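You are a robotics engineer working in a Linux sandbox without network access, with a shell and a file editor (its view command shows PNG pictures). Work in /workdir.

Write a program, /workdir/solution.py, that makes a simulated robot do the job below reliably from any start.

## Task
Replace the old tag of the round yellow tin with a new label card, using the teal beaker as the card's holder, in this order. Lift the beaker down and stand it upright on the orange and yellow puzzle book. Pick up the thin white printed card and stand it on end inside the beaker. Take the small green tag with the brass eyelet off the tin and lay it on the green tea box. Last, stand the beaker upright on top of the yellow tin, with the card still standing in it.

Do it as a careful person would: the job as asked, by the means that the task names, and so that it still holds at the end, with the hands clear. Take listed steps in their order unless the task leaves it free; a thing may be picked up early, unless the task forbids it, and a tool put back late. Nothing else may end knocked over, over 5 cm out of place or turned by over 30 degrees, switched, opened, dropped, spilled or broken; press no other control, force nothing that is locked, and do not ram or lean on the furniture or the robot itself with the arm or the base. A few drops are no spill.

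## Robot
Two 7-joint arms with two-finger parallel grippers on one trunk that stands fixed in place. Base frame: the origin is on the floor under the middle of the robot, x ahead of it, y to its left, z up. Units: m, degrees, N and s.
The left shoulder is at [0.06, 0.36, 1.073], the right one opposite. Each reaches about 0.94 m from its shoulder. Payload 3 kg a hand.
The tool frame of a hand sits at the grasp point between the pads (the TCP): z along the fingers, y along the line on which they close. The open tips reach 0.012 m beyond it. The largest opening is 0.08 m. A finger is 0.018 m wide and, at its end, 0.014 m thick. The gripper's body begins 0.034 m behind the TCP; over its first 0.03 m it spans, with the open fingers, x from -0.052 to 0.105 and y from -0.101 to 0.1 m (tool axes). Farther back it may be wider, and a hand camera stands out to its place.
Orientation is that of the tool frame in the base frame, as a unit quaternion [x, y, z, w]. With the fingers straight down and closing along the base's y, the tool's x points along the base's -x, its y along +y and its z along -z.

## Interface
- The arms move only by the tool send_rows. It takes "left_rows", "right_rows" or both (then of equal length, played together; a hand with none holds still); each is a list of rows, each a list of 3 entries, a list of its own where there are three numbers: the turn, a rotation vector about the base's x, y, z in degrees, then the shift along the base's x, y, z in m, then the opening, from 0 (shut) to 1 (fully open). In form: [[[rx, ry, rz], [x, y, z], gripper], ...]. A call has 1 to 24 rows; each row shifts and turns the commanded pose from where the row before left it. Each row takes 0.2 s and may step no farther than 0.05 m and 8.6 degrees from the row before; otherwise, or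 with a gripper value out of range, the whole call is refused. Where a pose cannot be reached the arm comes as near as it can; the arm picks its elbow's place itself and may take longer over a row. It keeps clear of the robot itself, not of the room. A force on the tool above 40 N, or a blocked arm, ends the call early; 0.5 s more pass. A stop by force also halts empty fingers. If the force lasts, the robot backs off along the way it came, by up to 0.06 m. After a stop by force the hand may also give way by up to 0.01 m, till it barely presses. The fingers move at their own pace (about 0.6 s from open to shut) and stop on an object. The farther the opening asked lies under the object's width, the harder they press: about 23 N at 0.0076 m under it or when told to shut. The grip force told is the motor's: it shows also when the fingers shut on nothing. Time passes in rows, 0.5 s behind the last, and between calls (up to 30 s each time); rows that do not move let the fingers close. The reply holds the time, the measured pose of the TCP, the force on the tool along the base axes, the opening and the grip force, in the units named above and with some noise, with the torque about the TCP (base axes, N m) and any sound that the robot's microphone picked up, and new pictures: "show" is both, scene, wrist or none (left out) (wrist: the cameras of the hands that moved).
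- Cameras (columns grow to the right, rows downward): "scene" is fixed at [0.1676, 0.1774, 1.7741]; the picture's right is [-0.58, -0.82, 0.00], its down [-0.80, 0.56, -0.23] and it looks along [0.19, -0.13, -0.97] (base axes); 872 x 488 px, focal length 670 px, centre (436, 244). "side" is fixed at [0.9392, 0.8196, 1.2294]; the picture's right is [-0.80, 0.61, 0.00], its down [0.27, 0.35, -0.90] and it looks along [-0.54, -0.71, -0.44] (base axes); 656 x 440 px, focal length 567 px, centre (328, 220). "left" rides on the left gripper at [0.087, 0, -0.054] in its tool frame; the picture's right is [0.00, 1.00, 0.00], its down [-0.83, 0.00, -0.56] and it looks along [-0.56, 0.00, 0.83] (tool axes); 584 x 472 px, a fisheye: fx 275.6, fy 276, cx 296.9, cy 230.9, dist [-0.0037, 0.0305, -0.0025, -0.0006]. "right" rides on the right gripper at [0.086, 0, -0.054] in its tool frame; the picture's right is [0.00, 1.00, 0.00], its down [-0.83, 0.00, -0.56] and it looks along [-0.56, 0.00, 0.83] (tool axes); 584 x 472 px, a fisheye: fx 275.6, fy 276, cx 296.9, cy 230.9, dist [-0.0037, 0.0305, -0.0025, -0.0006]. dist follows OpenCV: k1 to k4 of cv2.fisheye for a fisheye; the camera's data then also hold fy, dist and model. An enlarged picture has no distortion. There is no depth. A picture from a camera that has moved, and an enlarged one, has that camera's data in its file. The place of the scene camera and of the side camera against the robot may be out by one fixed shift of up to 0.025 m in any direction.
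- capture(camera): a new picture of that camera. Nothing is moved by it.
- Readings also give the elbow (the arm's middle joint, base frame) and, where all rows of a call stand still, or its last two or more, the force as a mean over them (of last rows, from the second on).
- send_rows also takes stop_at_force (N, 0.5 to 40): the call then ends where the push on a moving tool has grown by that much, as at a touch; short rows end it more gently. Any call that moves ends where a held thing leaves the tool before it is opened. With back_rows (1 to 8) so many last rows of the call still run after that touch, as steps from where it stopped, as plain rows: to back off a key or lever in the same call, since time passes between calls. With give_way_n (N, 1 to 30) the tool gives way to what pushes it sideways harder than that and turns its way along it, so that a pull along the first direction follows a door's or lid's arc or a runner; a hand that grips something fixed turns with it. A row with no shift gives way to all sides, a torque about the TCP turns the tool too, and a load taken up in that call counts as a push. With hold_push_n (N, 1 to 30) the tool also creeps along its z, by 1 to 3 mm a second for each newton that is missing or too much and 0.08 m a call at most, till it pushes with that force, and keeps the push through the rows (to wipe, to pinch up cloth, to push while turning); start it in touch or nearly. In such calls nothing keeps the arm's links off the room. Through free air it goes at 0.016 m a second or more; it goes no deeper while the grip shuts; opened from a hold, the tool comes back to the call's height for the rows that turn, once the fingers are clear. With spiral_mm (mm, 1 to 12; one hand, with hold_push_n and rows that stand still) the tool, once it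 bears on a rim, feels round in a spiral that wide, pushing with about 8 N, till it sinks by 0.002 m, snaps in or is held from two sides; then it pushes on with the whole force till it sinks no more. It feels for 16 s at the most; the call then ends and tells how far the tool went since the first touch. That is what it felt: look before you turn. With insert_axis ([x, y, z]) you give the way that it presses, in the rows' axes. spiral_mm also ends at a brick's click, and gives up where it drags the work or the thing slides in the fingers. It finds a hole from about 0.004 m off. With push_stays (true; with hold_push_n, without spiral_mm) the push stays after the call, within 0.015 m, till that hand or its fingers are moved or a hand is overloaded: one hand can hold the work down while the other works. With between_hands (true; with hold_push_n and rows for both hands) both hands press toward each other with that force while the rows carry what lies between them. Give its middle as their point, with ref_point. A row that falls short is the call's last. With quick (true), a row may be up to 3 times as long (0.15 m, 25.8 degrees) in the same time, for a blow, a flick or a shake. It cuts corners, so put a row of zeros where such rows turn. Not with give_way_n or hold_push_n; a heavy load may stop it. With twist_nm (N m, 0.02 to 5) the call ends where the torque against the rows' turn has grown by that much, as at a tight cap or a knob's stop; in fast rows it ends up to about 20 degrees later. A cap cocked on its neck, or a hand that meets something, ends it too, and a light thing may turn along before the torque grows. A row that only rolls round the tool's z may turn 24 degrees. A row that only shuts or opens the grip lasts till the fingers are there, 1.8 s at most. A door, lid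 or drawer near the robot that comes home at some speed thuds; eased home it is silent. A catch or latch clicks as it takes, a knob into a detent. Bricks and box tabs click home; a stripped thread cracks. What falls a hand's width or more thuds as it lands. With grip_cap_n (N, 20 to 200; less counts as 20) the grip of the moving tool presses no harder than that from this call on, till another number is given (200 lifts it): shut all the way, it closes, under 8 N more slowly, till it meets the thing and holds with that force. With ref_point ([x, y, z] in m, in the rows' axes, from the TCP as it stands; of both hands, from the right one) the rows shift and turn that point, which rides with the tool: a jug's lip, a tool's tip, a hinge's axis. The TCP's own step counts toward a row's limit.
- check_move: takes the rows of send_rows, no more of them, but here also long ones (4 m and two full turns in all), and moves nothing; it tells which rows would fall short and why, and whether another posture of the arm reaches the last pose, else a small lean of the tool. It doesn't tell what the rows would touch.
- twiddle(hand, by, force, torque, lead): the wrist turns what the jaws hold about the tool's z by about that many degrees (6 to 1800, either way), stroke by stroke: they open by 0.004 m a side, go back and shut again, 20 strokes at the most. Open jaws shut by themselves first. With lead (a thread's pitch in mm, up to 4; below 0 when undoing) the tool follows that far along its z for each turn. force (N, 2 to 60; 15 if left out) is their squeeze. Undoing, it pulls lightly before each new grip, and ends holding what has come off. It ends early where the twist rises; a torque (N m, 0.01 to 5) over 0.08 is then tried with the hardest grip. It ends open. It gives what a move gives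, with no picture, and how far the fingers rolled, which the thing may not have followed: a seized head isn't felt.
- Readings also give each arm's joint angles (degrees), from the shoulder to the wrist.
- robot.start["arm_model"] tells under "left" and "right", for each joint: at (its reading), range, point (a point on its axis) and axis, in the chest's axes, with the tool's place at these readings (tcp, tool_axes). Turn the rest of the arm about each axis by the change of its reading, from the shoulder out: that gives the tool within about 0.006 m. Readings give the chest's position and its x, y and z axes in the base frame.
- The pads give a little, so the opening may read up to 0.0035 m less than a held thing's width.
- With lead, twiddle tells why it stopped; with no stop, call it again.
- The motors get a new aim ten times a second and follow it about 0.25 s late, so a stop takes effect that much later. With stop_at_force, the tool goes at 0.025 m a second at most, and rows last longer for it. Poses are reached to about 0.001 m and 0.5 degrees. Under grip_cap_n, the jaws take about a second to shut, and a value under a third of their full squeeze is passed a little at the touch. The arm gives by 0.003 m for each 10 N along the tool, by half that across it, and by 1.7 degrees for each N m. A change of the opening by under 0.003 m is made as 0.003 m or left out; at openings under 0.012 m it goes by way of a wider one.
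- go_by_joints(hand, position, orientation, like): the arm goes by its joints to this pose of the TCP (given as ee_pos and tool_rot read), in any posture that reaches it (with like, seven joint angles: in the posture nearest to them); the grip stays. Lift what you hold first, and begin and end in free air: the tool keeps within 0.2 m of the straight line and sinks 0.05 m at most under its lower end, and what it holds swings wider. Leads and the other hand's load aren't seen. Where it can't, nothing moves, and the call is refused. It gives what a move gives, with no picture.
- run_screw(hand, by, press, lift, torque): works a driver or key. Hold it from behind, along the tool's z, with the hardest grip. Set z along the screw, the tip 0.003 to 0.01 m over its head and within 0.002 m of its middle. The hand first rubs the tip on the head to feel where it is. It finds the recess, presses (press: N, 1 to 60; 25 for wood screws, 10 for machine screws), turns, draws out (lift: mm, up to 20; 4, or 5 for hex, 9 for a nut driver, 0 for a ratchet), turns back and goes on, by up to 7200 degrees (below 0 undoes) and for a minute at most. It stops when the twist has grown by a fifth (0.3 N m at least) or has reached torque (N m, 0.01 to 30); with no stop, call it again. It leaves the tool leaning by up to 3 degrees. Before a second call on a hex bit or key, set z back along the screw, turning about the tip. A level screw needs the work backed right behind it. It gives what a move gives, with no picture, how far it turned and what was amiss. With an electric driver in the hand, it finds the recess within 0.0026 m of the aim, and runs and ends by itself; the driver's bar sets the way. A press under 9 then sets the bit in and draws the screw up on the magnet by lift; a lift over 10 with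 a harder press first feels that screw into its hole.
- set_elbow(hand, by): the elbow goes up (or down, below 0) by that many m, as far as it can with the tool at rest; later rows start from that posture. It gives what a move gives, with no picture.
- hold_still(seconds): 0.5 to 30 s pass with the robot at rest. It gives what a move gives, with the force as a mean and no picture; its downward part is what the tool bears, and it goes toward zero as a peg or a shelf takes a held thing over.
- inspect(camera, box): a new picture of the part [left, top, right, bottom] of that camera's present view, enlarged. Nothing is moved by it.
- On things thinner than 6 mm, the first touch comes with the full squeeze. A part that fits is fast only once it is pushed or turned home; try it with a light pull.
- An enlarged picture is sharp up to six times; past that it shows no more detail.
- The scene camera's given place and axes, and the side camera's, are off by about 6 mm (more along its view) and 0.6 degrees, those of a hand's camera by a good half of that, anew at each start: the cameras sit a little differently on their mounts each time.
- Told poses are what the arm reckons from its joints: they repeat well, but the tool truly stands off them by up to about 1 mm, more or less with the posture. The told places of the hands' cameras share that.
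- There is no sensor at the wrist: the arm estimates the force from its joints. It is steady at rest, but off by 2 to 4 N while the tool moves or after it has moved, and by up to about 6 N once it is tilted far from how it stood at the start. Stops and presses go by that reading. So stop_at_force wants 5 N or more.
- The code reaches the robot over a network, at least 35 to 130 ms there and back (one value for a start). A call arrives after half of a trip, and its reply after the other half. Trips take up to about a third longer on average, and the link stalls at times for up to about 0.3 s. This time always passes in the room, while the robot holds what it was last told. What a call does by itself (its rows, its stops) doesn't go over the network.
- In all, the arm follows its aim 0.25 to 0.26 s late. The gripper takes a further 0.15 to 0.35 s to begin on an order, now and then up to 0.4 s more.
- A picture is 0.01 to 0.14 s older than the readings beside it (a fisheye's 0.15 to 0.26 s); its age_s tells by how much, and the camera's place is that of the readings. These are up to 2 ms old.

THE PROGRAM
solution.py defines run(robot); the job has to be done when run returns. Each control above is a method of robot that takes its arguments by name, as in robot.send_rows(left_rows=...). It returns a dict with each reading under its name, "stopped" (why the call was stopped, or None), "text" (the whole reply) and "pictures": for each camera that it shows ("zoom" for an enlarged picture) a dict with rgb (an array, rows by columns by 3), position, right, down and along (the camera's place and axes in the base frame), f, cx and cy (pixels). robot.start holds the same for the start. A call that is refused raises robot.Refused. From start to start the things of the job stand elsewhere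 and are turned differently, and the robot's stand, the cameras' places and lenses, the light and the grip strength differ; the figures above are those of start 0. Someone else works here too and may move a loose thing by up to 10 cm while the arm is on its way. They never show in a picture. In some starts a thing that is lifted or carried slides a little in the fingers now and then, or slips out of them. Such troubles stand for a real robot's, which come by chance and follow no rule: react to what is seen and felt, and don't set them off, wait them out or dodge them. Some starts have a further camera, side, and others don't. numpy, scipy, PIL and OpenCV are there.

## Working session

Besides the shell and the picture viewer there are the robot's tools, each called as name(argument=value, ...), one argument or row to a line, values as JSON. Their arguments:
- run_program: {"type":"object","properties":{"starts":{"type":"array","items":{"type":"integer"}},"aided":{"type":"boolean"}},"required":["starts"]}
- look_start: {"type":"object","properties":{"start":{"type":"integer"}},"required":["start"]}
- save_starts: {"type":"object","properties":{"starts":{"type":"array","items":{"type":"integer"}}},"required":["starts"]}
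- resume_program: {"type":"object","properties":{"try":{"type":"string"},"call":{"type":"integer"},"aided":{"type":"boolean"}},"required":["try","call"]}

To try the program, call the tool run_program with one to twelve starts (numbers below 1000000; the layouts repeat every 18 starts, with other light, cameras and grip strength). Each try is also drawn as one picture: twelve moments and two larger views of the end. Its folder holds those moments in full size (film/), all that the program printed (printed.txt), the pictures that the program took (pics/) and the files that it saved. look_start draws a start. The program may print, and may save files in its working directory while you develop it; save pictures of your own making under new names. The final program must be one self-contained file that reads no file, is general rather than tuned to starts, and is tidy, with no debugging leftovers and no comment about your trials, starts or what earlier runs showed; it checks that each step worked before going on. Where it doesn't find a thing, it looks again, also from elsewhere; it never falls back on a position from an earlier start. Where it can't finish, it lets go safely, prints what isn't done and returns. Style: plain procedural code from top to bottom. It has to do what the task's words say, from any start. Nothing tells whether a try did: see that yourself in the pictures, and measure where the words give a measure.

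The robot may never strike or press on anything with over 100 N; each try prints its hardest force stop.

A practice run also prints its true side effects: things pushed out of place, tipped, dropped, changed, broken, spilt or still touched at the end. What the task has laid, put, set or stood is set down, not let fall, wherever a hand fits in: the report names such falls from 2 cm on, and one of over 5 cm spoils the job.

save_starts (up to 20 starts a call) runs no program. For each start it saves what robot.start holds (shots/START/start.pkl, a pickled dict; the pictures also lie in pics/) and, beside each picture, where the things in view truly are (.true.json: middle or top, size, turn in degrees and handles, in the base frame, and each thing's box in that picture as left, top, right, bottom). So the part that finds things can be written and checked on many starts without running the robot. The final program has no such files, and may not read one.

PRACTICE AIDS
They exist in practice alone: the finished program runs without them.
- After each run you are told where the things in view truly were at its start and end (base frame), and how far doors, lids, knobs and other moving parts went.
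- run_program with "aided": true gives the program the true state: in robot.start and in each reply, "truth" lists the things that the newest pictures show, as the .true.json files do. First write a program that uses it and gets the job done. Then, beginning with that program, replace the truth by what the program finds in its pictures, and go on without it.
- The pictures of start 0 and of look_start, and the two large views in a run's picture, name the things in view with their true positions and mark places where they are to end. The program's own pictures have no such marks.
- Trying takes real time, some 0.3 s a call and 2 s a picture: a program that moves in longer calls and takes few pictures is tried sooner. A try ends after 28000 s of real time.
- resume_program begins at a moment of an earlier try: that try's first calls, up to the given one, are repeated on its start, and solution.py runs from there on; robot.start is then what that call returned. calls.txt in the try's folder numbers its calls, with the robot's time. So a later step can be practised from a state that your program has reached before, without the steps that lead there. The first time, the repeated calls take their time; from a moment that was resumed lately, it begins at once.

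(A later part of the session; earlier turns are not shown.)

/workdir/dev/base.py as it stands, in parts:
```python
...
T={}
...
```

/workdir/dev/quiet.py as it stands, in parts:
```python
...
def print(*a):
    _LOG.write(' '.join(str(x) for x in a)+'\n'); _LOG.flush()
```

```bash
cd /workdir; cat > ld.py <<'E'
import pickle,numpy as np,cv2
from scipy.spatial.transform import Rotation as Rot
STARTS=[0,1,2,4,5,6,8,9,12,13,16,17]
_c={}
def load(s):
    if s not in _c: _c[s]=pickle.load(open(f'/workdir/runs/007_start{s}/data.pkl','rb'))
    return _c[s]
def get(s,label,hand=None):
    for d in load(s):
        if d['label']==label and (hand is None or d['hand']==hand): return d
def mont(ims,cols,out,sc=1.0,labels=None):
    h=max(i.shape[0] for i in ims); w=max(i.shape[1] for i in ims)
    rows=(len(ims)+cols-1)//cols
    M=np.zeros((rows*h,cols*w,3),np.uint8)
    for k,i in enumerate(ims):
        i=np.ascontiguousarray(i).copy()
        if i.ndim==2: i=np.dstack([i]*3)
        if labels: cv2.putText(i,str(labels[k]),(5,18),0,0.6,(255,255,0),2)
        M[k//cols*h:k//cols*h+i.shape[0],k%cols*w:k%cols*w+i.shape[1]]=i
    if sc!=1: M=cv2.resize(M,None,fx=sc,fy=sc,interpolation=cv2.INTER_AREA)
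    cv2.imwrite(out,M[:,:,::-1])
E
python -c "
from ld import *
D=load(0)
print([(d['label'],d['hand']) for d in D]); print(D[0]['pic'].keys()); print(D[3]['truth'])
mont([d['pic']['rgb'] for d in D[:10]],4,'v/a.png',0.8,[d['label']+d['hand'] for d in D[:10]])
mont([d['pic']['rgb'] for d in D[10:]],5,'v/b.png',0.66,[d['label']+d['hand'] for d in D[10:]])
"
```

```text
[('start', 'right'), ('start', 'left'), ('A', 'right'), ('A', 'left'), ('B', 'right'), ('B', 'left'), ('C', 'right'), ('C', 'left'), ('D', 'right'), ('D', 'left'), ('b1hover', 'left'), ('b1near', 'left'), ('b1held', 'left'), ('b1after', 'left'), ('cardtop', 'right'), ('cardhigh', 'right'), ('cardlow', 'right'), ('cardheld', 'right'), ('helper', 'left'), ('cardafter', 'right'), ('helperafter', 'left'), ('taghover', 'left'), ('tagnear', 'left'), ('tagheld', 'left'), ('tagafter', 'left'), ('b2hover', 'left'), ('b2near', 'left'), ('b2held', 'left'), ('b2after', 'left')]
dict_keys(['position', 'right', 'down', 'along', 'f', 'cx', 'cy', 'fy', 'dist', 'model', 'age_s', 'rgb'])
{'picnic beaker': {'name': 'picnic beaker', 'centre': [0.48, 0.445, 0.755], 'size': [0.07, 0.068, 0.1], 'yaw': -90.0, 'tilt': 0, 'foot_top_z': [0.705, 0.805]}, 'puzzle book': {'name': 'puzzle book', 'centre': [0.373, -0.224, 0.634], 'size': [0.2, 0.14, 0.008], 'yaw': -82.0, 'tilt': 0, 'foot_top_z': [0.63, 0.638]}, 'code card': {'name': 'code card', 'centre': [0.53, 0.225, 0.76], 'size': [0.085, 0.055, 0.001], 'yaw': -90.0, 'tilt': 0, 'foot_top_z': [0.76, 0.761]}, 'tarp tab with an open eyelet': {'name': 'tarp tab with an open eyelet', 'centre': [0.745, 0.251, 0.687], 'size': [0.06, 0.05, 0.014], 'yaw': -90.0, 'tilt': 0, 'foot_top_z': [0.68, 0.694]}, 'tea box': {'name': 'tea box', 'centre': [0.48, 0.445, 0.667], 'size': [0.1, 0.065, 0.075],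 'yaw': -90.0, 'tilt': 0, 'foot_top_z': [0.63, 0.705]}, 'mint tin': {'name': 'mint tin', 'centre': [0.745, 0.251, 0.655], 'size': [0.07, 0.07, 0.05], 'yaw': -90.0, 'tilt': 0, 'foot_top_z': [0.63, 0.68]}, 'fan rotor': {'name': 'fan rotor', 'centre': [0.821, -0.219, 0.996], 'moves': 'turns', 'axis': [0.99, -0.14, 0.0], 'pivot': [0.821, -0.219, 0.996], 'now': 0.0, 'shut_open': [0.0, 360.0]}, 'cordless fan': {'name': 'cordless fan', 'centre': [0.822, -0.214, 0.867], 'size': [0.225, 0.176, 0.473], 'yaw': -98.0, 'tilt': 0, 'foot_top_z': [0.63, 1.103]}, 'speaker key': {'name': 'speaker key', 'centre': [0.762, 0.034, 0.716], 'handles': [[0.762, 0.034, 0.72]], 'moves': 'slides', 'axis': [0.0, 0.0, -1.0], 'now': -0.0, 'shut_open': [0.0, 0.003]}}
```

View /workdir/v/a.png

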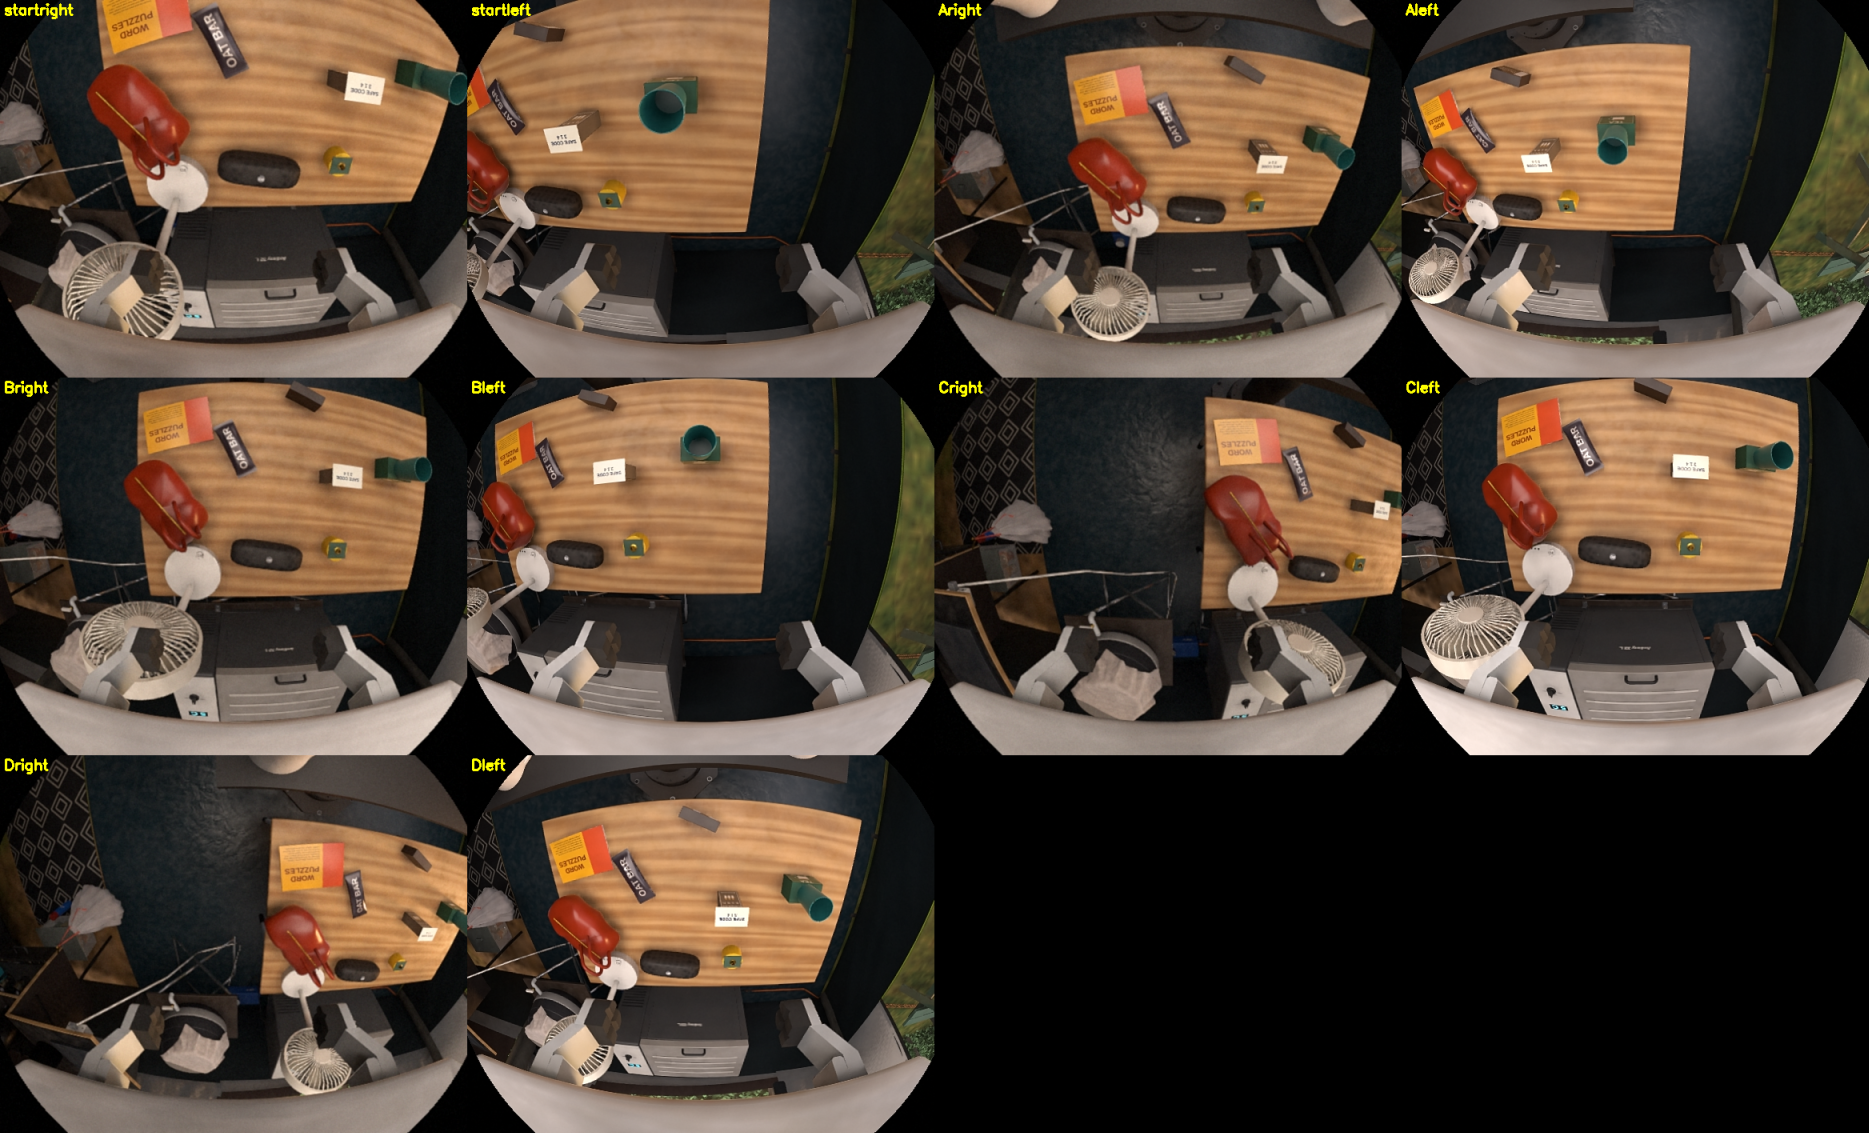

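View /workdir/v/b.png

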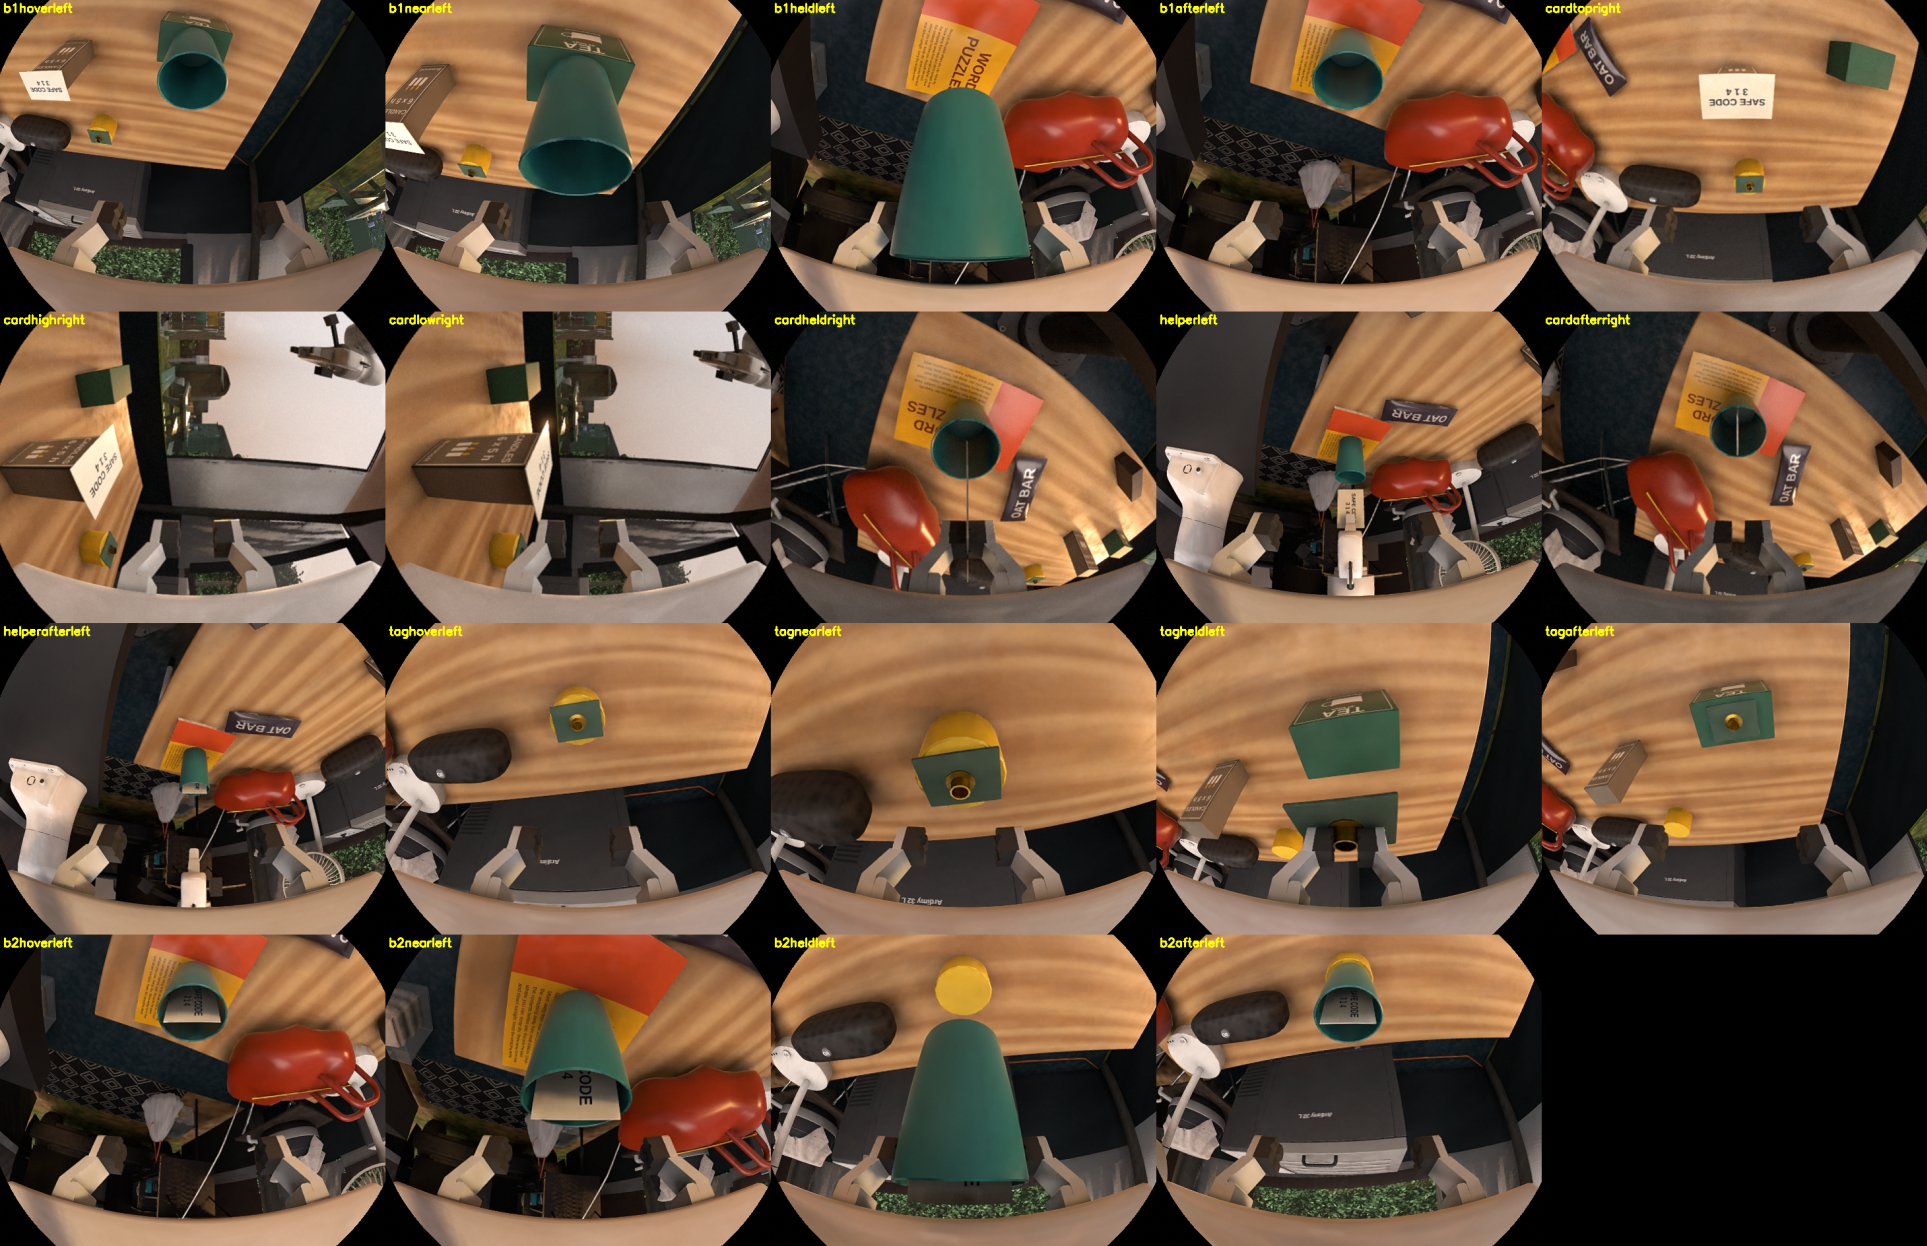

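```bash
cd /workdir; python -c "
from ld import *
mont([get(s,'D','left')['pic']['rgb'][40:340,50:534] for s in STARTS],4,'v/a.png',1.0,STARTS)
mont([get(s,'A','right')['pic']['rgb'][30:330,100:584] for s in STARTS],4,'v/b.png',1.0,STARTS)
"
```

```text
(no output)
```

View /workdir/v/a.png

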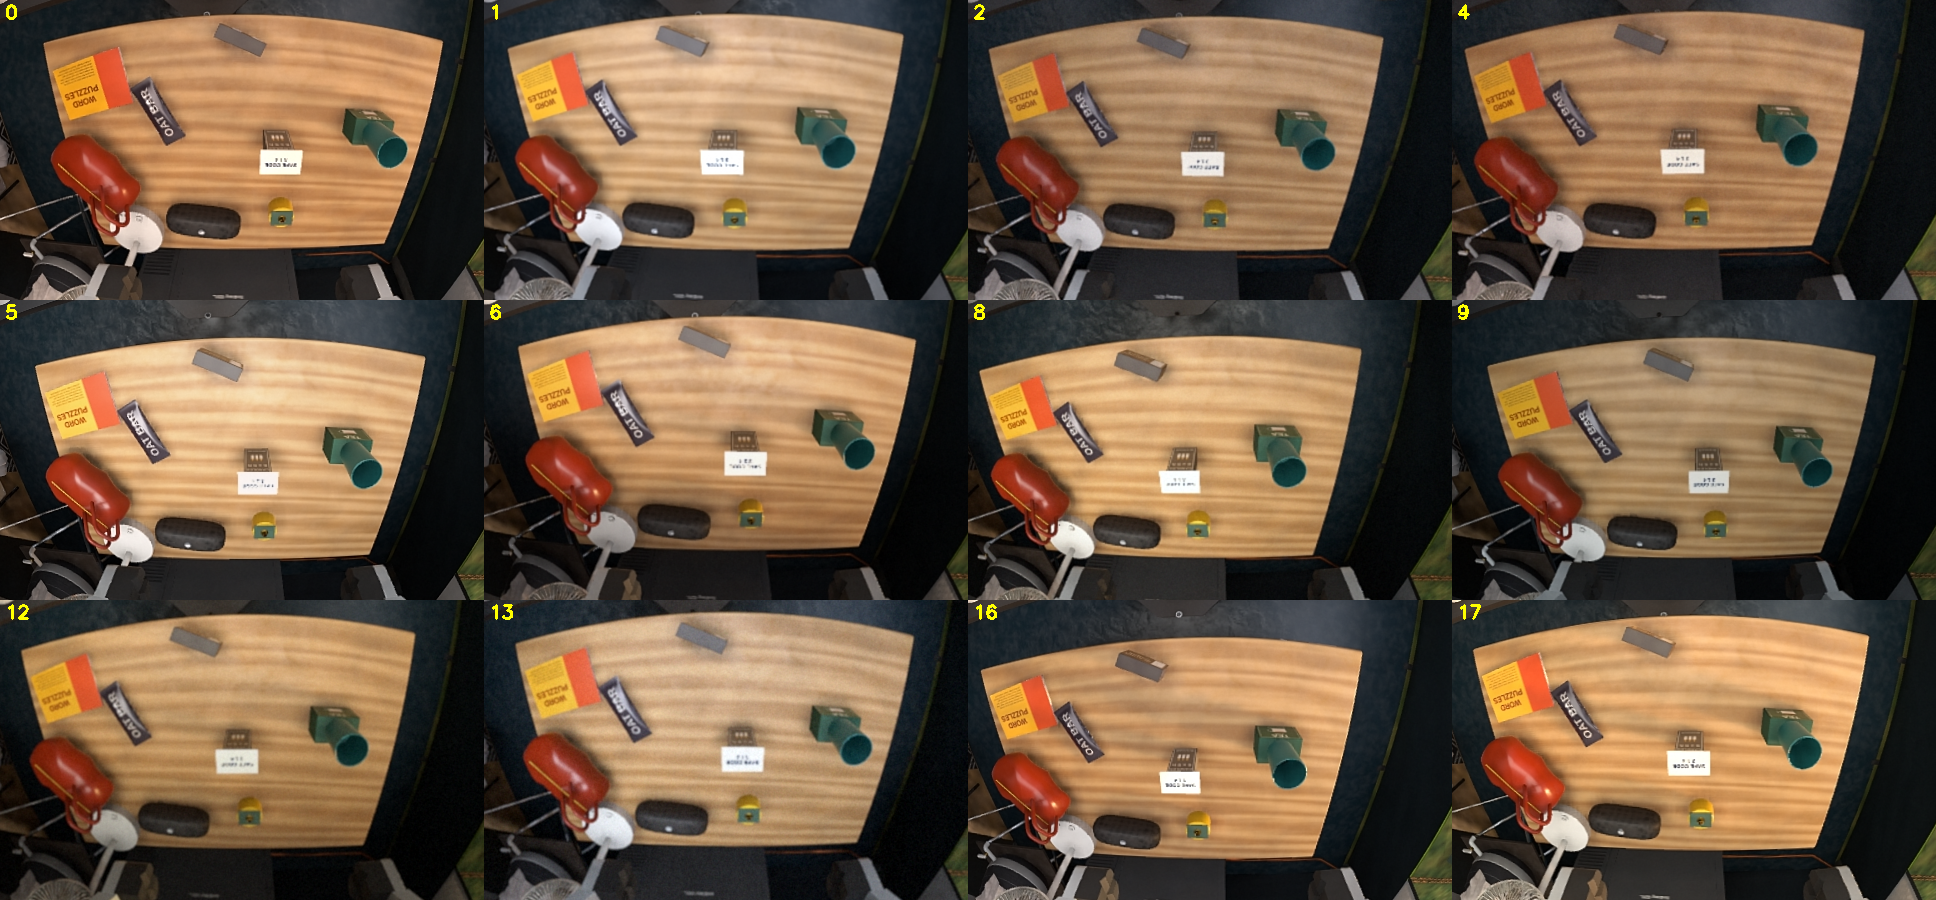

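View /workdir/v/b.png

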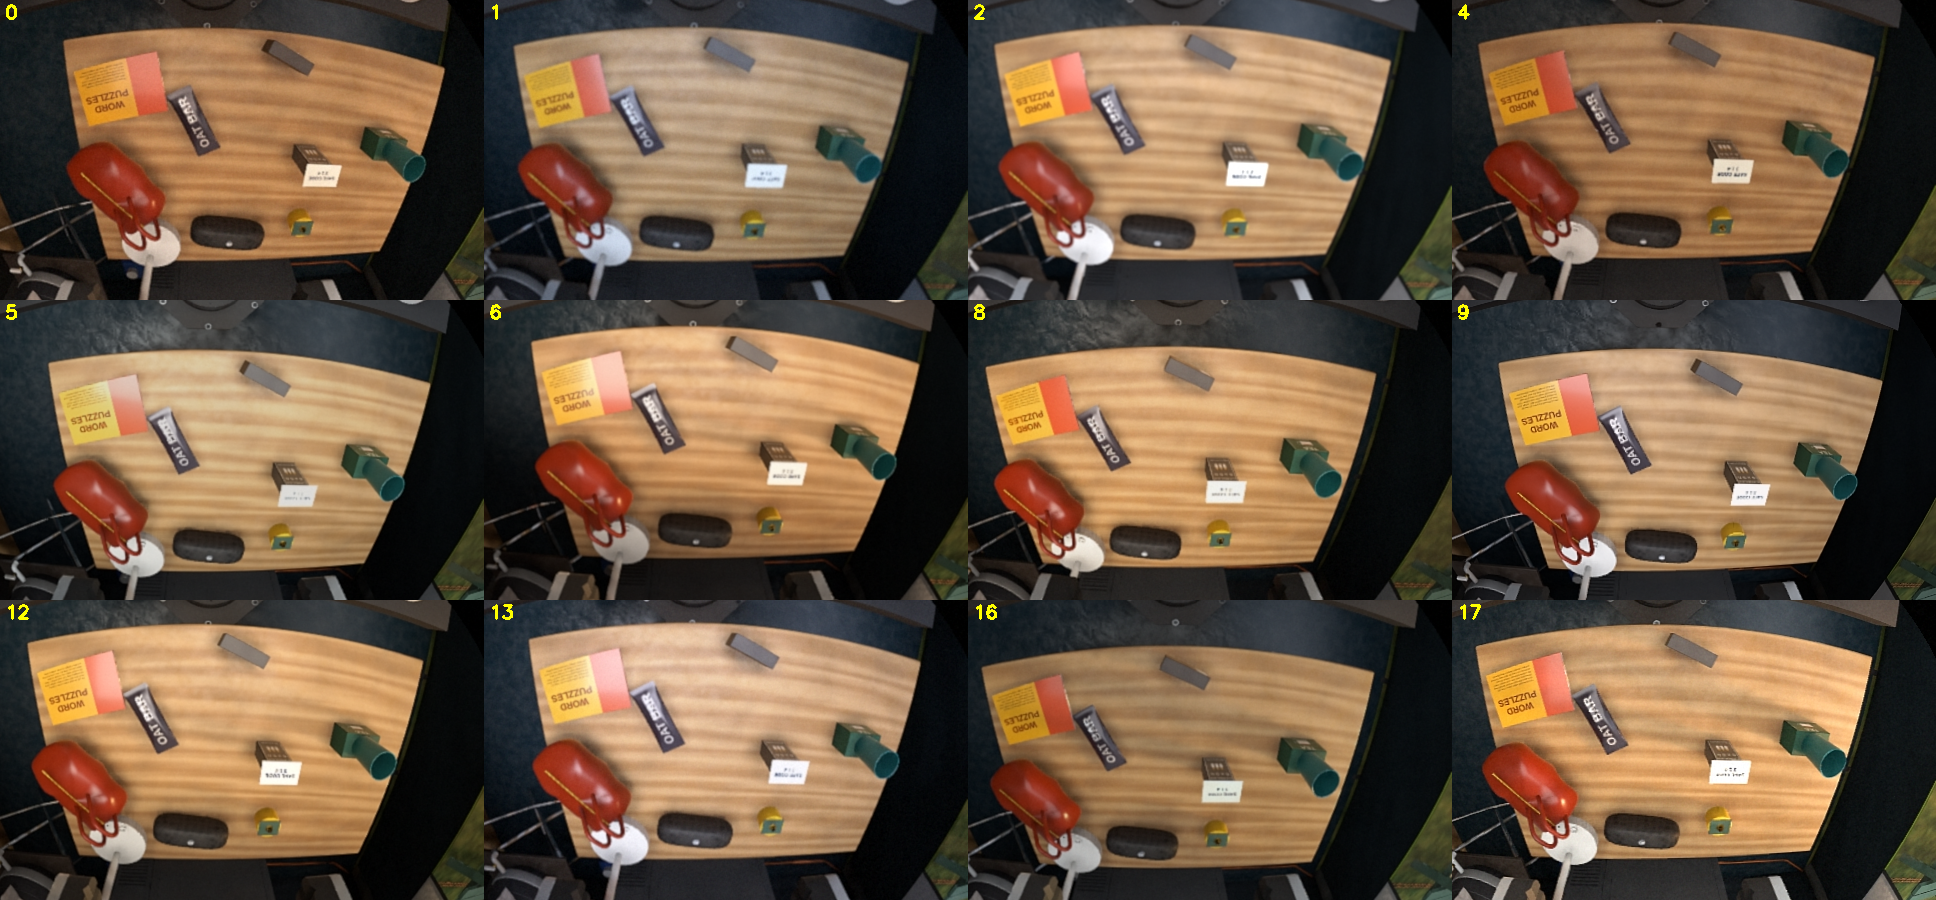

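```bash
cd /workdir; python -c "
from ld import *
ims=[];L=[]
for s,l,h in [(0,'cardtop','right'),(5,'tagnear','left'),(6,'D','left'),(9,'tagafter','left'),(12,'tagheld','left'),(16,'cardafter','right')]:
    d=get(s,l,h); ims.append(cv2.resize(d['pic']['rgb'][280:472,50:540],None,fx=2,fy=2,interpolation=cv2.INTER_CUBIC)); L.append(f'{s} {l} {d[\"opening\"]}')
mont(ims,2,'v/a.png',1.0,L)
for s in STARTS[:6]:
  for h in('left','right'):
    d=get(s,'D',h); p=d['pic']; R=Rot.from_quat(d['quat']).as_matrix()
    print(s,h,np.round(R.T@(np.array(p['position'])-d['pos']),4),np.round(R.T@p['along'],4),np.round(R.T@p['right'],4),p['f'],p['fy'],p['cx'],p['cy'],p['dist'],d['opening'])
"
```

```text
0 left [ 0.0869 -0.0005 -0.054 ] [-5.634e-01  2.000e-04  8.262e-01] [-9.e-04  1.e+00 -8.e-04] 275.6 276.0 296.9 230.9 [-0.0037  0.0305 -0.0025 -0.0006] 0.08
0 right [ 0.0861 -0.0003 -0.0528] [-0.5623  0.0009  0.8268] [-2.0e-04  1.0e+00 -1.2e-03] 275.6 276.0 296.9 230.9 [-0.0037  0.0305 -0.0025 -0.0006] 0.08
1 left [ 0.0865  0.0005 -0.0537] [-0.562  -0.001   0.8271] [-1.e-03  1.e+00  6.e-04] 275.6 276.0 296.9 230.9 [-0.0037  0.0305 -0.0025 -0.0006] 0.0802
1 right [ 0.0866 -0.     -0.0531] [-0.5617  0.      0.8273] [-3.e-04  1.e+00 -3.e-04] 275.6 276.0 296.9 230.9 [-0.0037  0.0305 -0.0025 -0.0006] 0.0802
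2 left [ 0.0868 -0.0002 -0.0537] [-0.563  -0.0009  0.8264] [2.0e-04 1.0e+00 1.3e-03] 275.6 276.0 296.9 230.9 [-0.0037  0.0305 -0.0025 -0.0006] 0.08
2 right [ 0.0864 -0.0003 -0.0529] [-5.631e-01 -5.000e-04  8.264e-01] [-4.e-04  1.e+00  4.e-04] 275.6 276.0 296.9 230.9 [-0.0037  0.0305 -0.0025 -0.0006] 0.08
4 left [ 0.087   0.0003 -0.0539] [-5.640e-01 -4.000e-04  8.258e-01] [-2.e-04  1.e+00  3.e-04] 275.6 276.0 296.9 230.9 [-0.0037  0.0305 -0.0025 -0.0006] 0.0799
4 right [ 0.087  -0.0001 -0.0528] [-5.624e-01 -3.000e-04  8.269e-01] [0.e+00 1.e+00 4.e-04] 275.6 276.0 296.9 230.9 [-0.0037  0.0305 -0.0025 -0.0006] 0.0799
5 left [ 0.0869  0.0004 -0.0542] [-5.605e-01 -8.000e-04  8.281e-01] [-1.6e-03  1.0e+00 -1.0e-04] 275.6 276.0 296.9 230.9 [-0.0037  0.0305 -0.0025 -0.0006] 0.08
5 right [ 0.0869  0.0002 -0.0529] [-0.562   0.0009  0.8272] [ 9.e-04  1.e+00 -6.e-04] 275.6 276.0 296.9 230.9 [-0.0037  0.0305 -0.0025 -0.0006] 0.08
6 left [ 0.0868 -0.0001 -0.0539] [-5.615e-01 -7.000e-04  8.274e-01] [-0.e+00  1.e+00  9.e-04] 275.6 276.0 296.9 230.9 [-0.0037  0.0305 -0.0025 -0.0006] 0.08
6 right [ 0.0864 -0.0007 -0.0524] [-5.627e-01  8.000e-04  8.267e-01] [ 1.e-03  1.e+00 -3.e-04] 275.6 276.0 296.9 230.9 [-0.0037  0.0305 -0.0025 -0.0006] 0.08
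```

View /workdir/v/a.png

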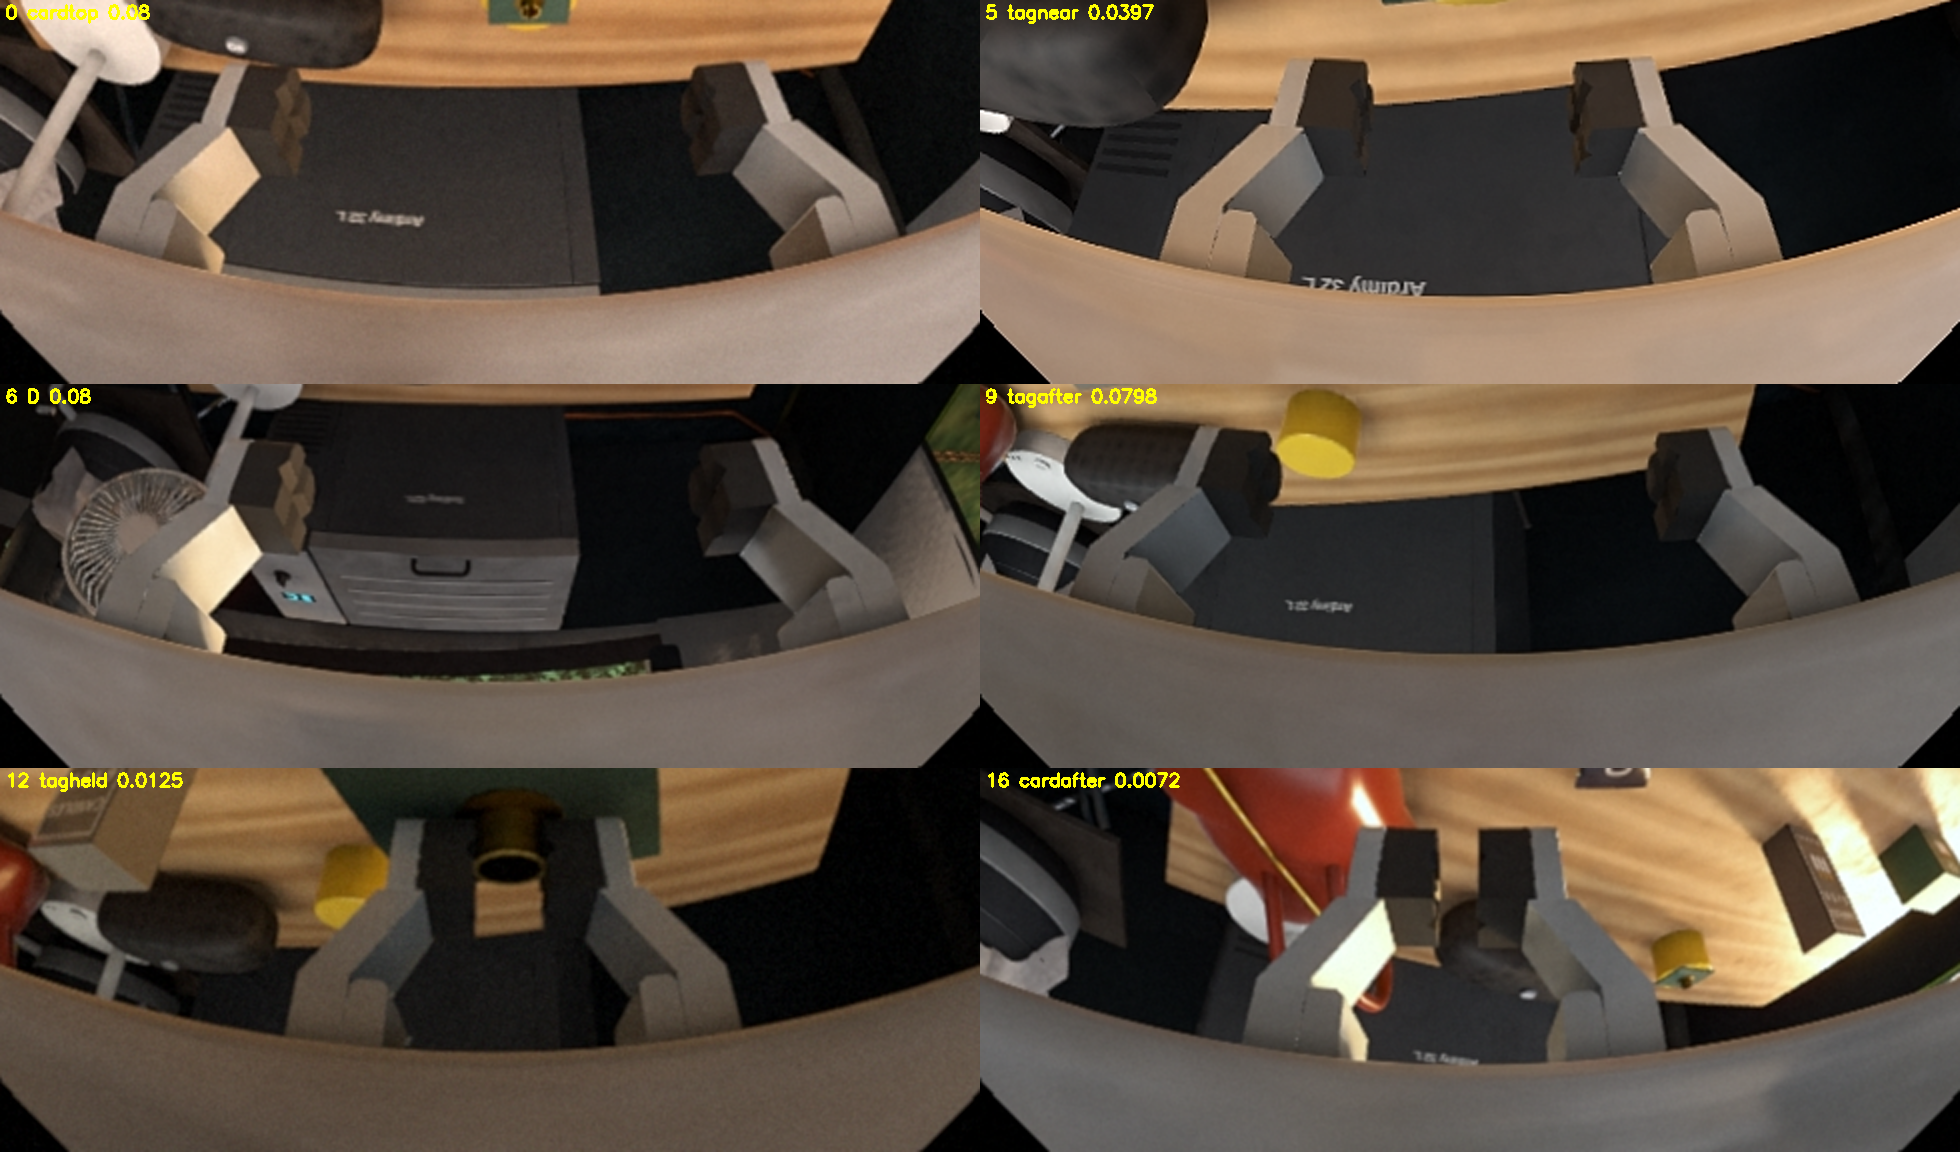

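```bash
cd /workdir; cat > vis0.py <<'E'
import numpy as np, cv2
from scipy.spatial.transform import Rotation as Rot
from ld import *
def mkview(d,corr=None):
    p=d['pic']; R=Rot.from_quat(d['quat']).as_matrix()
    axes=np.array([p['right'],p['down'],p['along']],float); u,_,vt=np.linalg.svd(axes); axes=u@vt
    v=dict(rgb=p['rgb'],pos0=np.array(p['position'],float),axes0=axes,f=np.array([p['f'],p['fy']]),c=np.array([p['cx'],p['cy']]),dist=np.array(p['dist']),tcp=np.array(d['pos']),tool=R,opening=d['opening'],d=d)
    setcorr(v,np.zeros(6) if corr is None else corr)
    return v
def setcorr(v,c):
    # c: rotation vector and shift in the camera's axes
    v['pos']=v['pos0']+v['axes0'].T@c[3:]; v['axes']=Rot.from_rotvec(c[:3]).as_matrix().T@v['axes0']
def project(v,P):
    q=(P-v['pos'])@v['axes'].T
    r=np.hypot(q[...,0],q[...,1])+1e-12; th=np.arctan2(r,q[...,2]); t2=th*th; k=v['dist']
    d=th*(1+t2*(k[0]+t2*(k[1]+t2*(k[2]+t2*k[3]))))/r
    return q[...,:2]*d[...,None]*v['f']+v['c']
def rays(v,uv):
    m=(np.asarray(uv,float)-v['c'])/v['f']; d=np.hypot(m[...,0],m[...,1])+1e-12; th=d.copy(); k=v['dist']
    for _ in range(12):
        t2=th*th; th=d/(1+t2*(k[0]+t2*(k[1]+t2*(k[2]+t2*k[3]))))
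    q=np.concatenate([m*(np.sin(th)/d)[...,None],np.cos(th)[...,None]],-1)
    return q@v['axes']
def box(a,b,h,z0=None):
    z0=-h/2 if z0 is None else z0
    return np.array([[x,y,z] for x in(-a/2,a/2) for y in(-b/2,b/2) for z in(z0,z0+h)])
def lathe(prof,n=48):
    a=np.arange(n)*2*np.pi/n
    return np.array([[r*np.cos(t),r*np.sin(t),z] for r,z in prof for t in a])
def hull(v,P):
    d=P-v['pos']; ax=d.mean(0); ax/=np.linalg.norm(ax); a=np.cross(ax,v['axes'][1]); a/=np.linalg.norm(a); b=np.cross(ax,a)
    g=np.stack([d@a,d@b],1)/(d@ax)[:,None]
    return cv2.convexHull((g*1000).astype(np.float32),returnPoints=False).ravel()
def outline(v,shape,R,t,n=100):
    P=shape@R.T+t; h=hull(v,P); h2=np.roll(h,-1)
    uv=project(v,P); L=np.linalg.norm(uv[h2]-uv[h],axis=1); cum=np.r_[0,np.cumsum(L)]
    s=(np.arange(n)+.5)*cum[-1]/n; k=np.searchsorted(cum,s)-1; f=((s-cum[k])/L[k])[:,None]
    a,b=shape[h[k]],shape[h2[k]]; X=a+f*(b-a); T=(b-a)/np.linalg.norm(b-a,axis=1)[:,None]
    p=project(v,X@R.T+t); tg=project(v,(X+T*1e-4)@R.T+t)-p; tg/=np.linalg.norm(tg,axis=1)[:,None]
    nrm=np.stack([tg[:,1],-tg[:,0]],1)
    if np.sum(nrm*(p-p.mean(0)))<0: nrm=-nrm
    return X,p,nrm
def Rz(a): return Rot.from_euler('z',a,degrees=True).as_matrix()
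def draw(im,p,col=(255,0,255),sc=1):
    for q in p: cv2.circle(im,tuple(np.round((q+.5)*sc-.5).astype(int)),1,col,-1)
NAMES={'picnic beaker':'beaker','code card':'card','tarp tab with an open eyelet':'tag','mint tin':'tin','tea box':'tea','puzzle book':'book','candles box':'candles'}
def tru(s,label='D'):
    T=get(s,label)['truth']; return {NAMES[k]:v for k,v in T.items() if k in NAMES}
E
cat > t1.py <<'E'
from vis0 import *
# colour statistics inside true silhouettes
import sys
res={}
for s in STARTS:
    T=tru(s); c=lambda n:np.array(T[n]['centre'])
    sh={'beaker':(lathe([(.026,.02),(.033,.05)]),np.eye(3),c('beaker')),'tea':(box(.09,.055,.05),Rz(-90),c('tea')-[0,0,.01]),'card':(box(.075,.045,0.0),Rz(-90),c('card')),
        'tag':(box(.05,.04,0),Rz(-90),c('tag')-[0,0,.003]),'tin':(lathe([(.03,-.02),(.03,.02)]),np.eye(3),c('tin')),
        'bookA':(box(.11,.12,0)+[.035,0,0],Rz(-82),c('book')),'bookB':(box(.04,.12,0)+[-.07,0,0],Rz(-82),c('book')),
        'table':(box(.1,.2,0),np.eye(3),c('tea')*[1,1,0]+[.15,0,.63]),'table2':(box(.1,.2,0),np.eye(3),c('tea')*[1,1,0]+[-.13,-.1,.63]),'table3':(box(.1,.2,0),np.eye(3),c('tea')*[1,1,0]+[.12,-.38,.63])}
    for l,h in[('A','left'),('A','right'),('B','left'),('B','right'),('C','left'),('D','left')]:
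        v=mkview(get(s,l,h)); 
        for n,(S,R,t) in sh.items():
            X,p,_=outline(v,S,R,t); m=np.zeros(v['rgb'].shape[:2],np.uint8); cv2.fillConvexPoly(m,np.round(p).astype(np.int32),1)
            if n=='tin':
                X,p,_=outline(v,box(.07,.06,.02),Rz(-90),c('tag')); cv2.fillConvexPoly(m,np.round(p).astype(np.int32),0)
            if m.sum()<15: continue
            px=np.median(v['rgb'][m>0],0).astype(np.float32)/255
            res.setdefault(n,[]).append(np.r_[cv2.cvtColor(px[None,None],cv2.COLOR_RGB2HSV)[0,0],s])
for n,a in res.items():
    a=np.array(a); print(n,len(a),*[np.round(np.percentile(a[:,i],[0,5,50,95,100]),2) for i in range(3)])
import matplotlib; 
E
python t1.py
```

```text
beaker 72 [171.18 172.73 180.   185.97 188.57] [0.23 0.51 0.73 0.79 0.83] [0.15 0.17 0.22 0.27 0.34]
tea 72 [ 92.73 106.03 141.71 162.93 172.5 ] [0.19 0.21 0.28 0.37 0.39] [0.19 0.22 0.29 0.35 0.39]
card 72 [  0.     0.    51.96 205.88 260.  ] [0.   0.   0.04 0.13 0.19] [0.84 0.87 0.98 1.   1.  ]
tag 72 [ 49.66  71.74  98.46 141.95 150.  ] [0.15 0.17 0.22 0.29 0.33] [0.27 0.31 0.36 0.43 0.49]
tin 72 [35.29 36.76 40.43 44.19 47.8 ] [0.63 0.71 0.83 0.9  0.91] [0.43 0.49 0.62 0.79 1.  ]
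bookA 72 [33.42 34.92 39.21 43.29 48.5 ] [0.57 0.61 0.78 0.86 0.88] [0.69 0.76 0.89 1.   1.  ]
bookB 72 [  2.86   7.91  13.18  15.2  359.06] [0.25 0.41 0.74 0.84 0.86] [0.71 0.75 0.88 0.99 1.  ]
table 72 [27.07 27.76 30.38 32.47 33.6 ] [0.33 0.37 0.48 0.55 0.56] [0.56 0.61 0.71 0.85 0.91]
table2 72 [27.8  28.04 30.34 33.16 35.25] [0.3  0.33 0.43 0.5  0.53] [0.65 0.69 0.82 0.93 1.  ]
table3 72 [27.04 27.85 30.15 33.12 34.2 ] [0.3  0.36 0.47 0.55 0.56] [0.61 0.65 0.77 0.89 0.99]Traceback (most recent call last):
  File "/workdir/t1.py", line 22, in <module>
    import matplotlib;
    ^^^^^^^^^^^^^^^^^
ModuleNotFoundError: No module named 'matplotlib'
```

```bash
cd /workdir; cat >> vis0.py <<'E'
def ramp(x,lo,hi): return np.clip((x-lo)/(hi-lo),0,1)
def paints(v):
    if 'paint' in v: return v['paint']
    im=v['rgb'].astype(np.float32); v['im']=im
    r,g,b=np.moveaxis(np.log(cv2.GaussianBlur(im,(0,0),0.8)+5),2,0)
    warm=r-g; lean=g-(r+b)/2; gold=g-b
    P={}
    P['green']=ramp(lean,.05,.12)*ramp(warm,.16,.06)*ramp(g,2.6,3.0)
    P['teal']=P['green']*ramp(b-r,.15,.4)
    P['yellow']=ramp(gold,.62,.85)*ramp(warm,.62,.45)*ramp(warm,-.05,.05)
    P['orange']=ramp(lean,-.05,-.12)*ramp(warm,.25,.4)*ramp(r,4.6,4.9)
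    P['book']=np.maximum(P['yellow'],P['orange'])
    P['white']=ramp(r-b,.36,.22)*ramp(r-b,-.35,-.2)*ramp(g,4.6,4.95)
    v['paint']=P
    return P
def along(im,p,n,s):
    uv=(p[:,None]+s[None,:,None]*n[:,None]).astype(np.float32)
    return cv2.remap(im,uv[...,0],uv[...,1],cv2.INTER_LINEAR)
def edges(v,p,n,reach,paint):
    P=paints(v)[paint]
    s=np.arange(-reach-4,reach+5); c=along(P,p,n,s); m=len(s)
    ker=np.array([1,1,1,.5,0,-.5,-1,-1,-1])/3.5
    gate=sum(w*c[:,j:m-8+j] for j,w in enumerate(ker))
    k=np.argmax(gate*(1-.4*(s[4:-4]/reach)**2),1); strength=gate[np.arange(len(p)),k]; off=s[4:-4][k].astype(float)
    for _ in range(2):
        col=along(v['im'],p+off[:,None]*n,n,np.arange(-3,4.))
        d=col[:,0]-col[:,-1]; dd=(d*d).sum(1)+1
        al=np.clip(((col[:,1:-1]-col[:,-1:])*d[:,None]).sum(2)/dd[:,None],0,1)
        off+=al.sum(1)-2.5
    return off,ramp(strength,.25,.6)*ramp(np.sqrt(dd),8,25)
E
cat > t2.py <<'E'
from vis0 import *
ims=[];L=[]
for s,l,h in [(0,'D','left'),(6,'A','right'),(5,'B','right'),(12,'b1near','left'),(13,'tagafter','left'),(16,'cardafter','right'),(9,'tagnear','left'),(8,'b2near','left'),(5,'A','right'),(1,'cardtop','right')]:
    v=mkview(get(s,l,h)); P=paints(v)
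    o=P['green'][...,None]*[0,255,0]+P['teal'][...,None]*[0,0,255]+P['yellow'][...,None]*[255,255,0]+P['orange'][...,None]*[255,0,0]+P['white'][...,None]*[255,255,255]
    ims+=[v['rgb'][:380],np.clip(o,0,255).astype(np.uint8)[:380]]; L+=[f'{s}{l}','']
mont(ims,4,'v/a.png',0.8,L)
E
python t2.py
```

```text
(no output)
```

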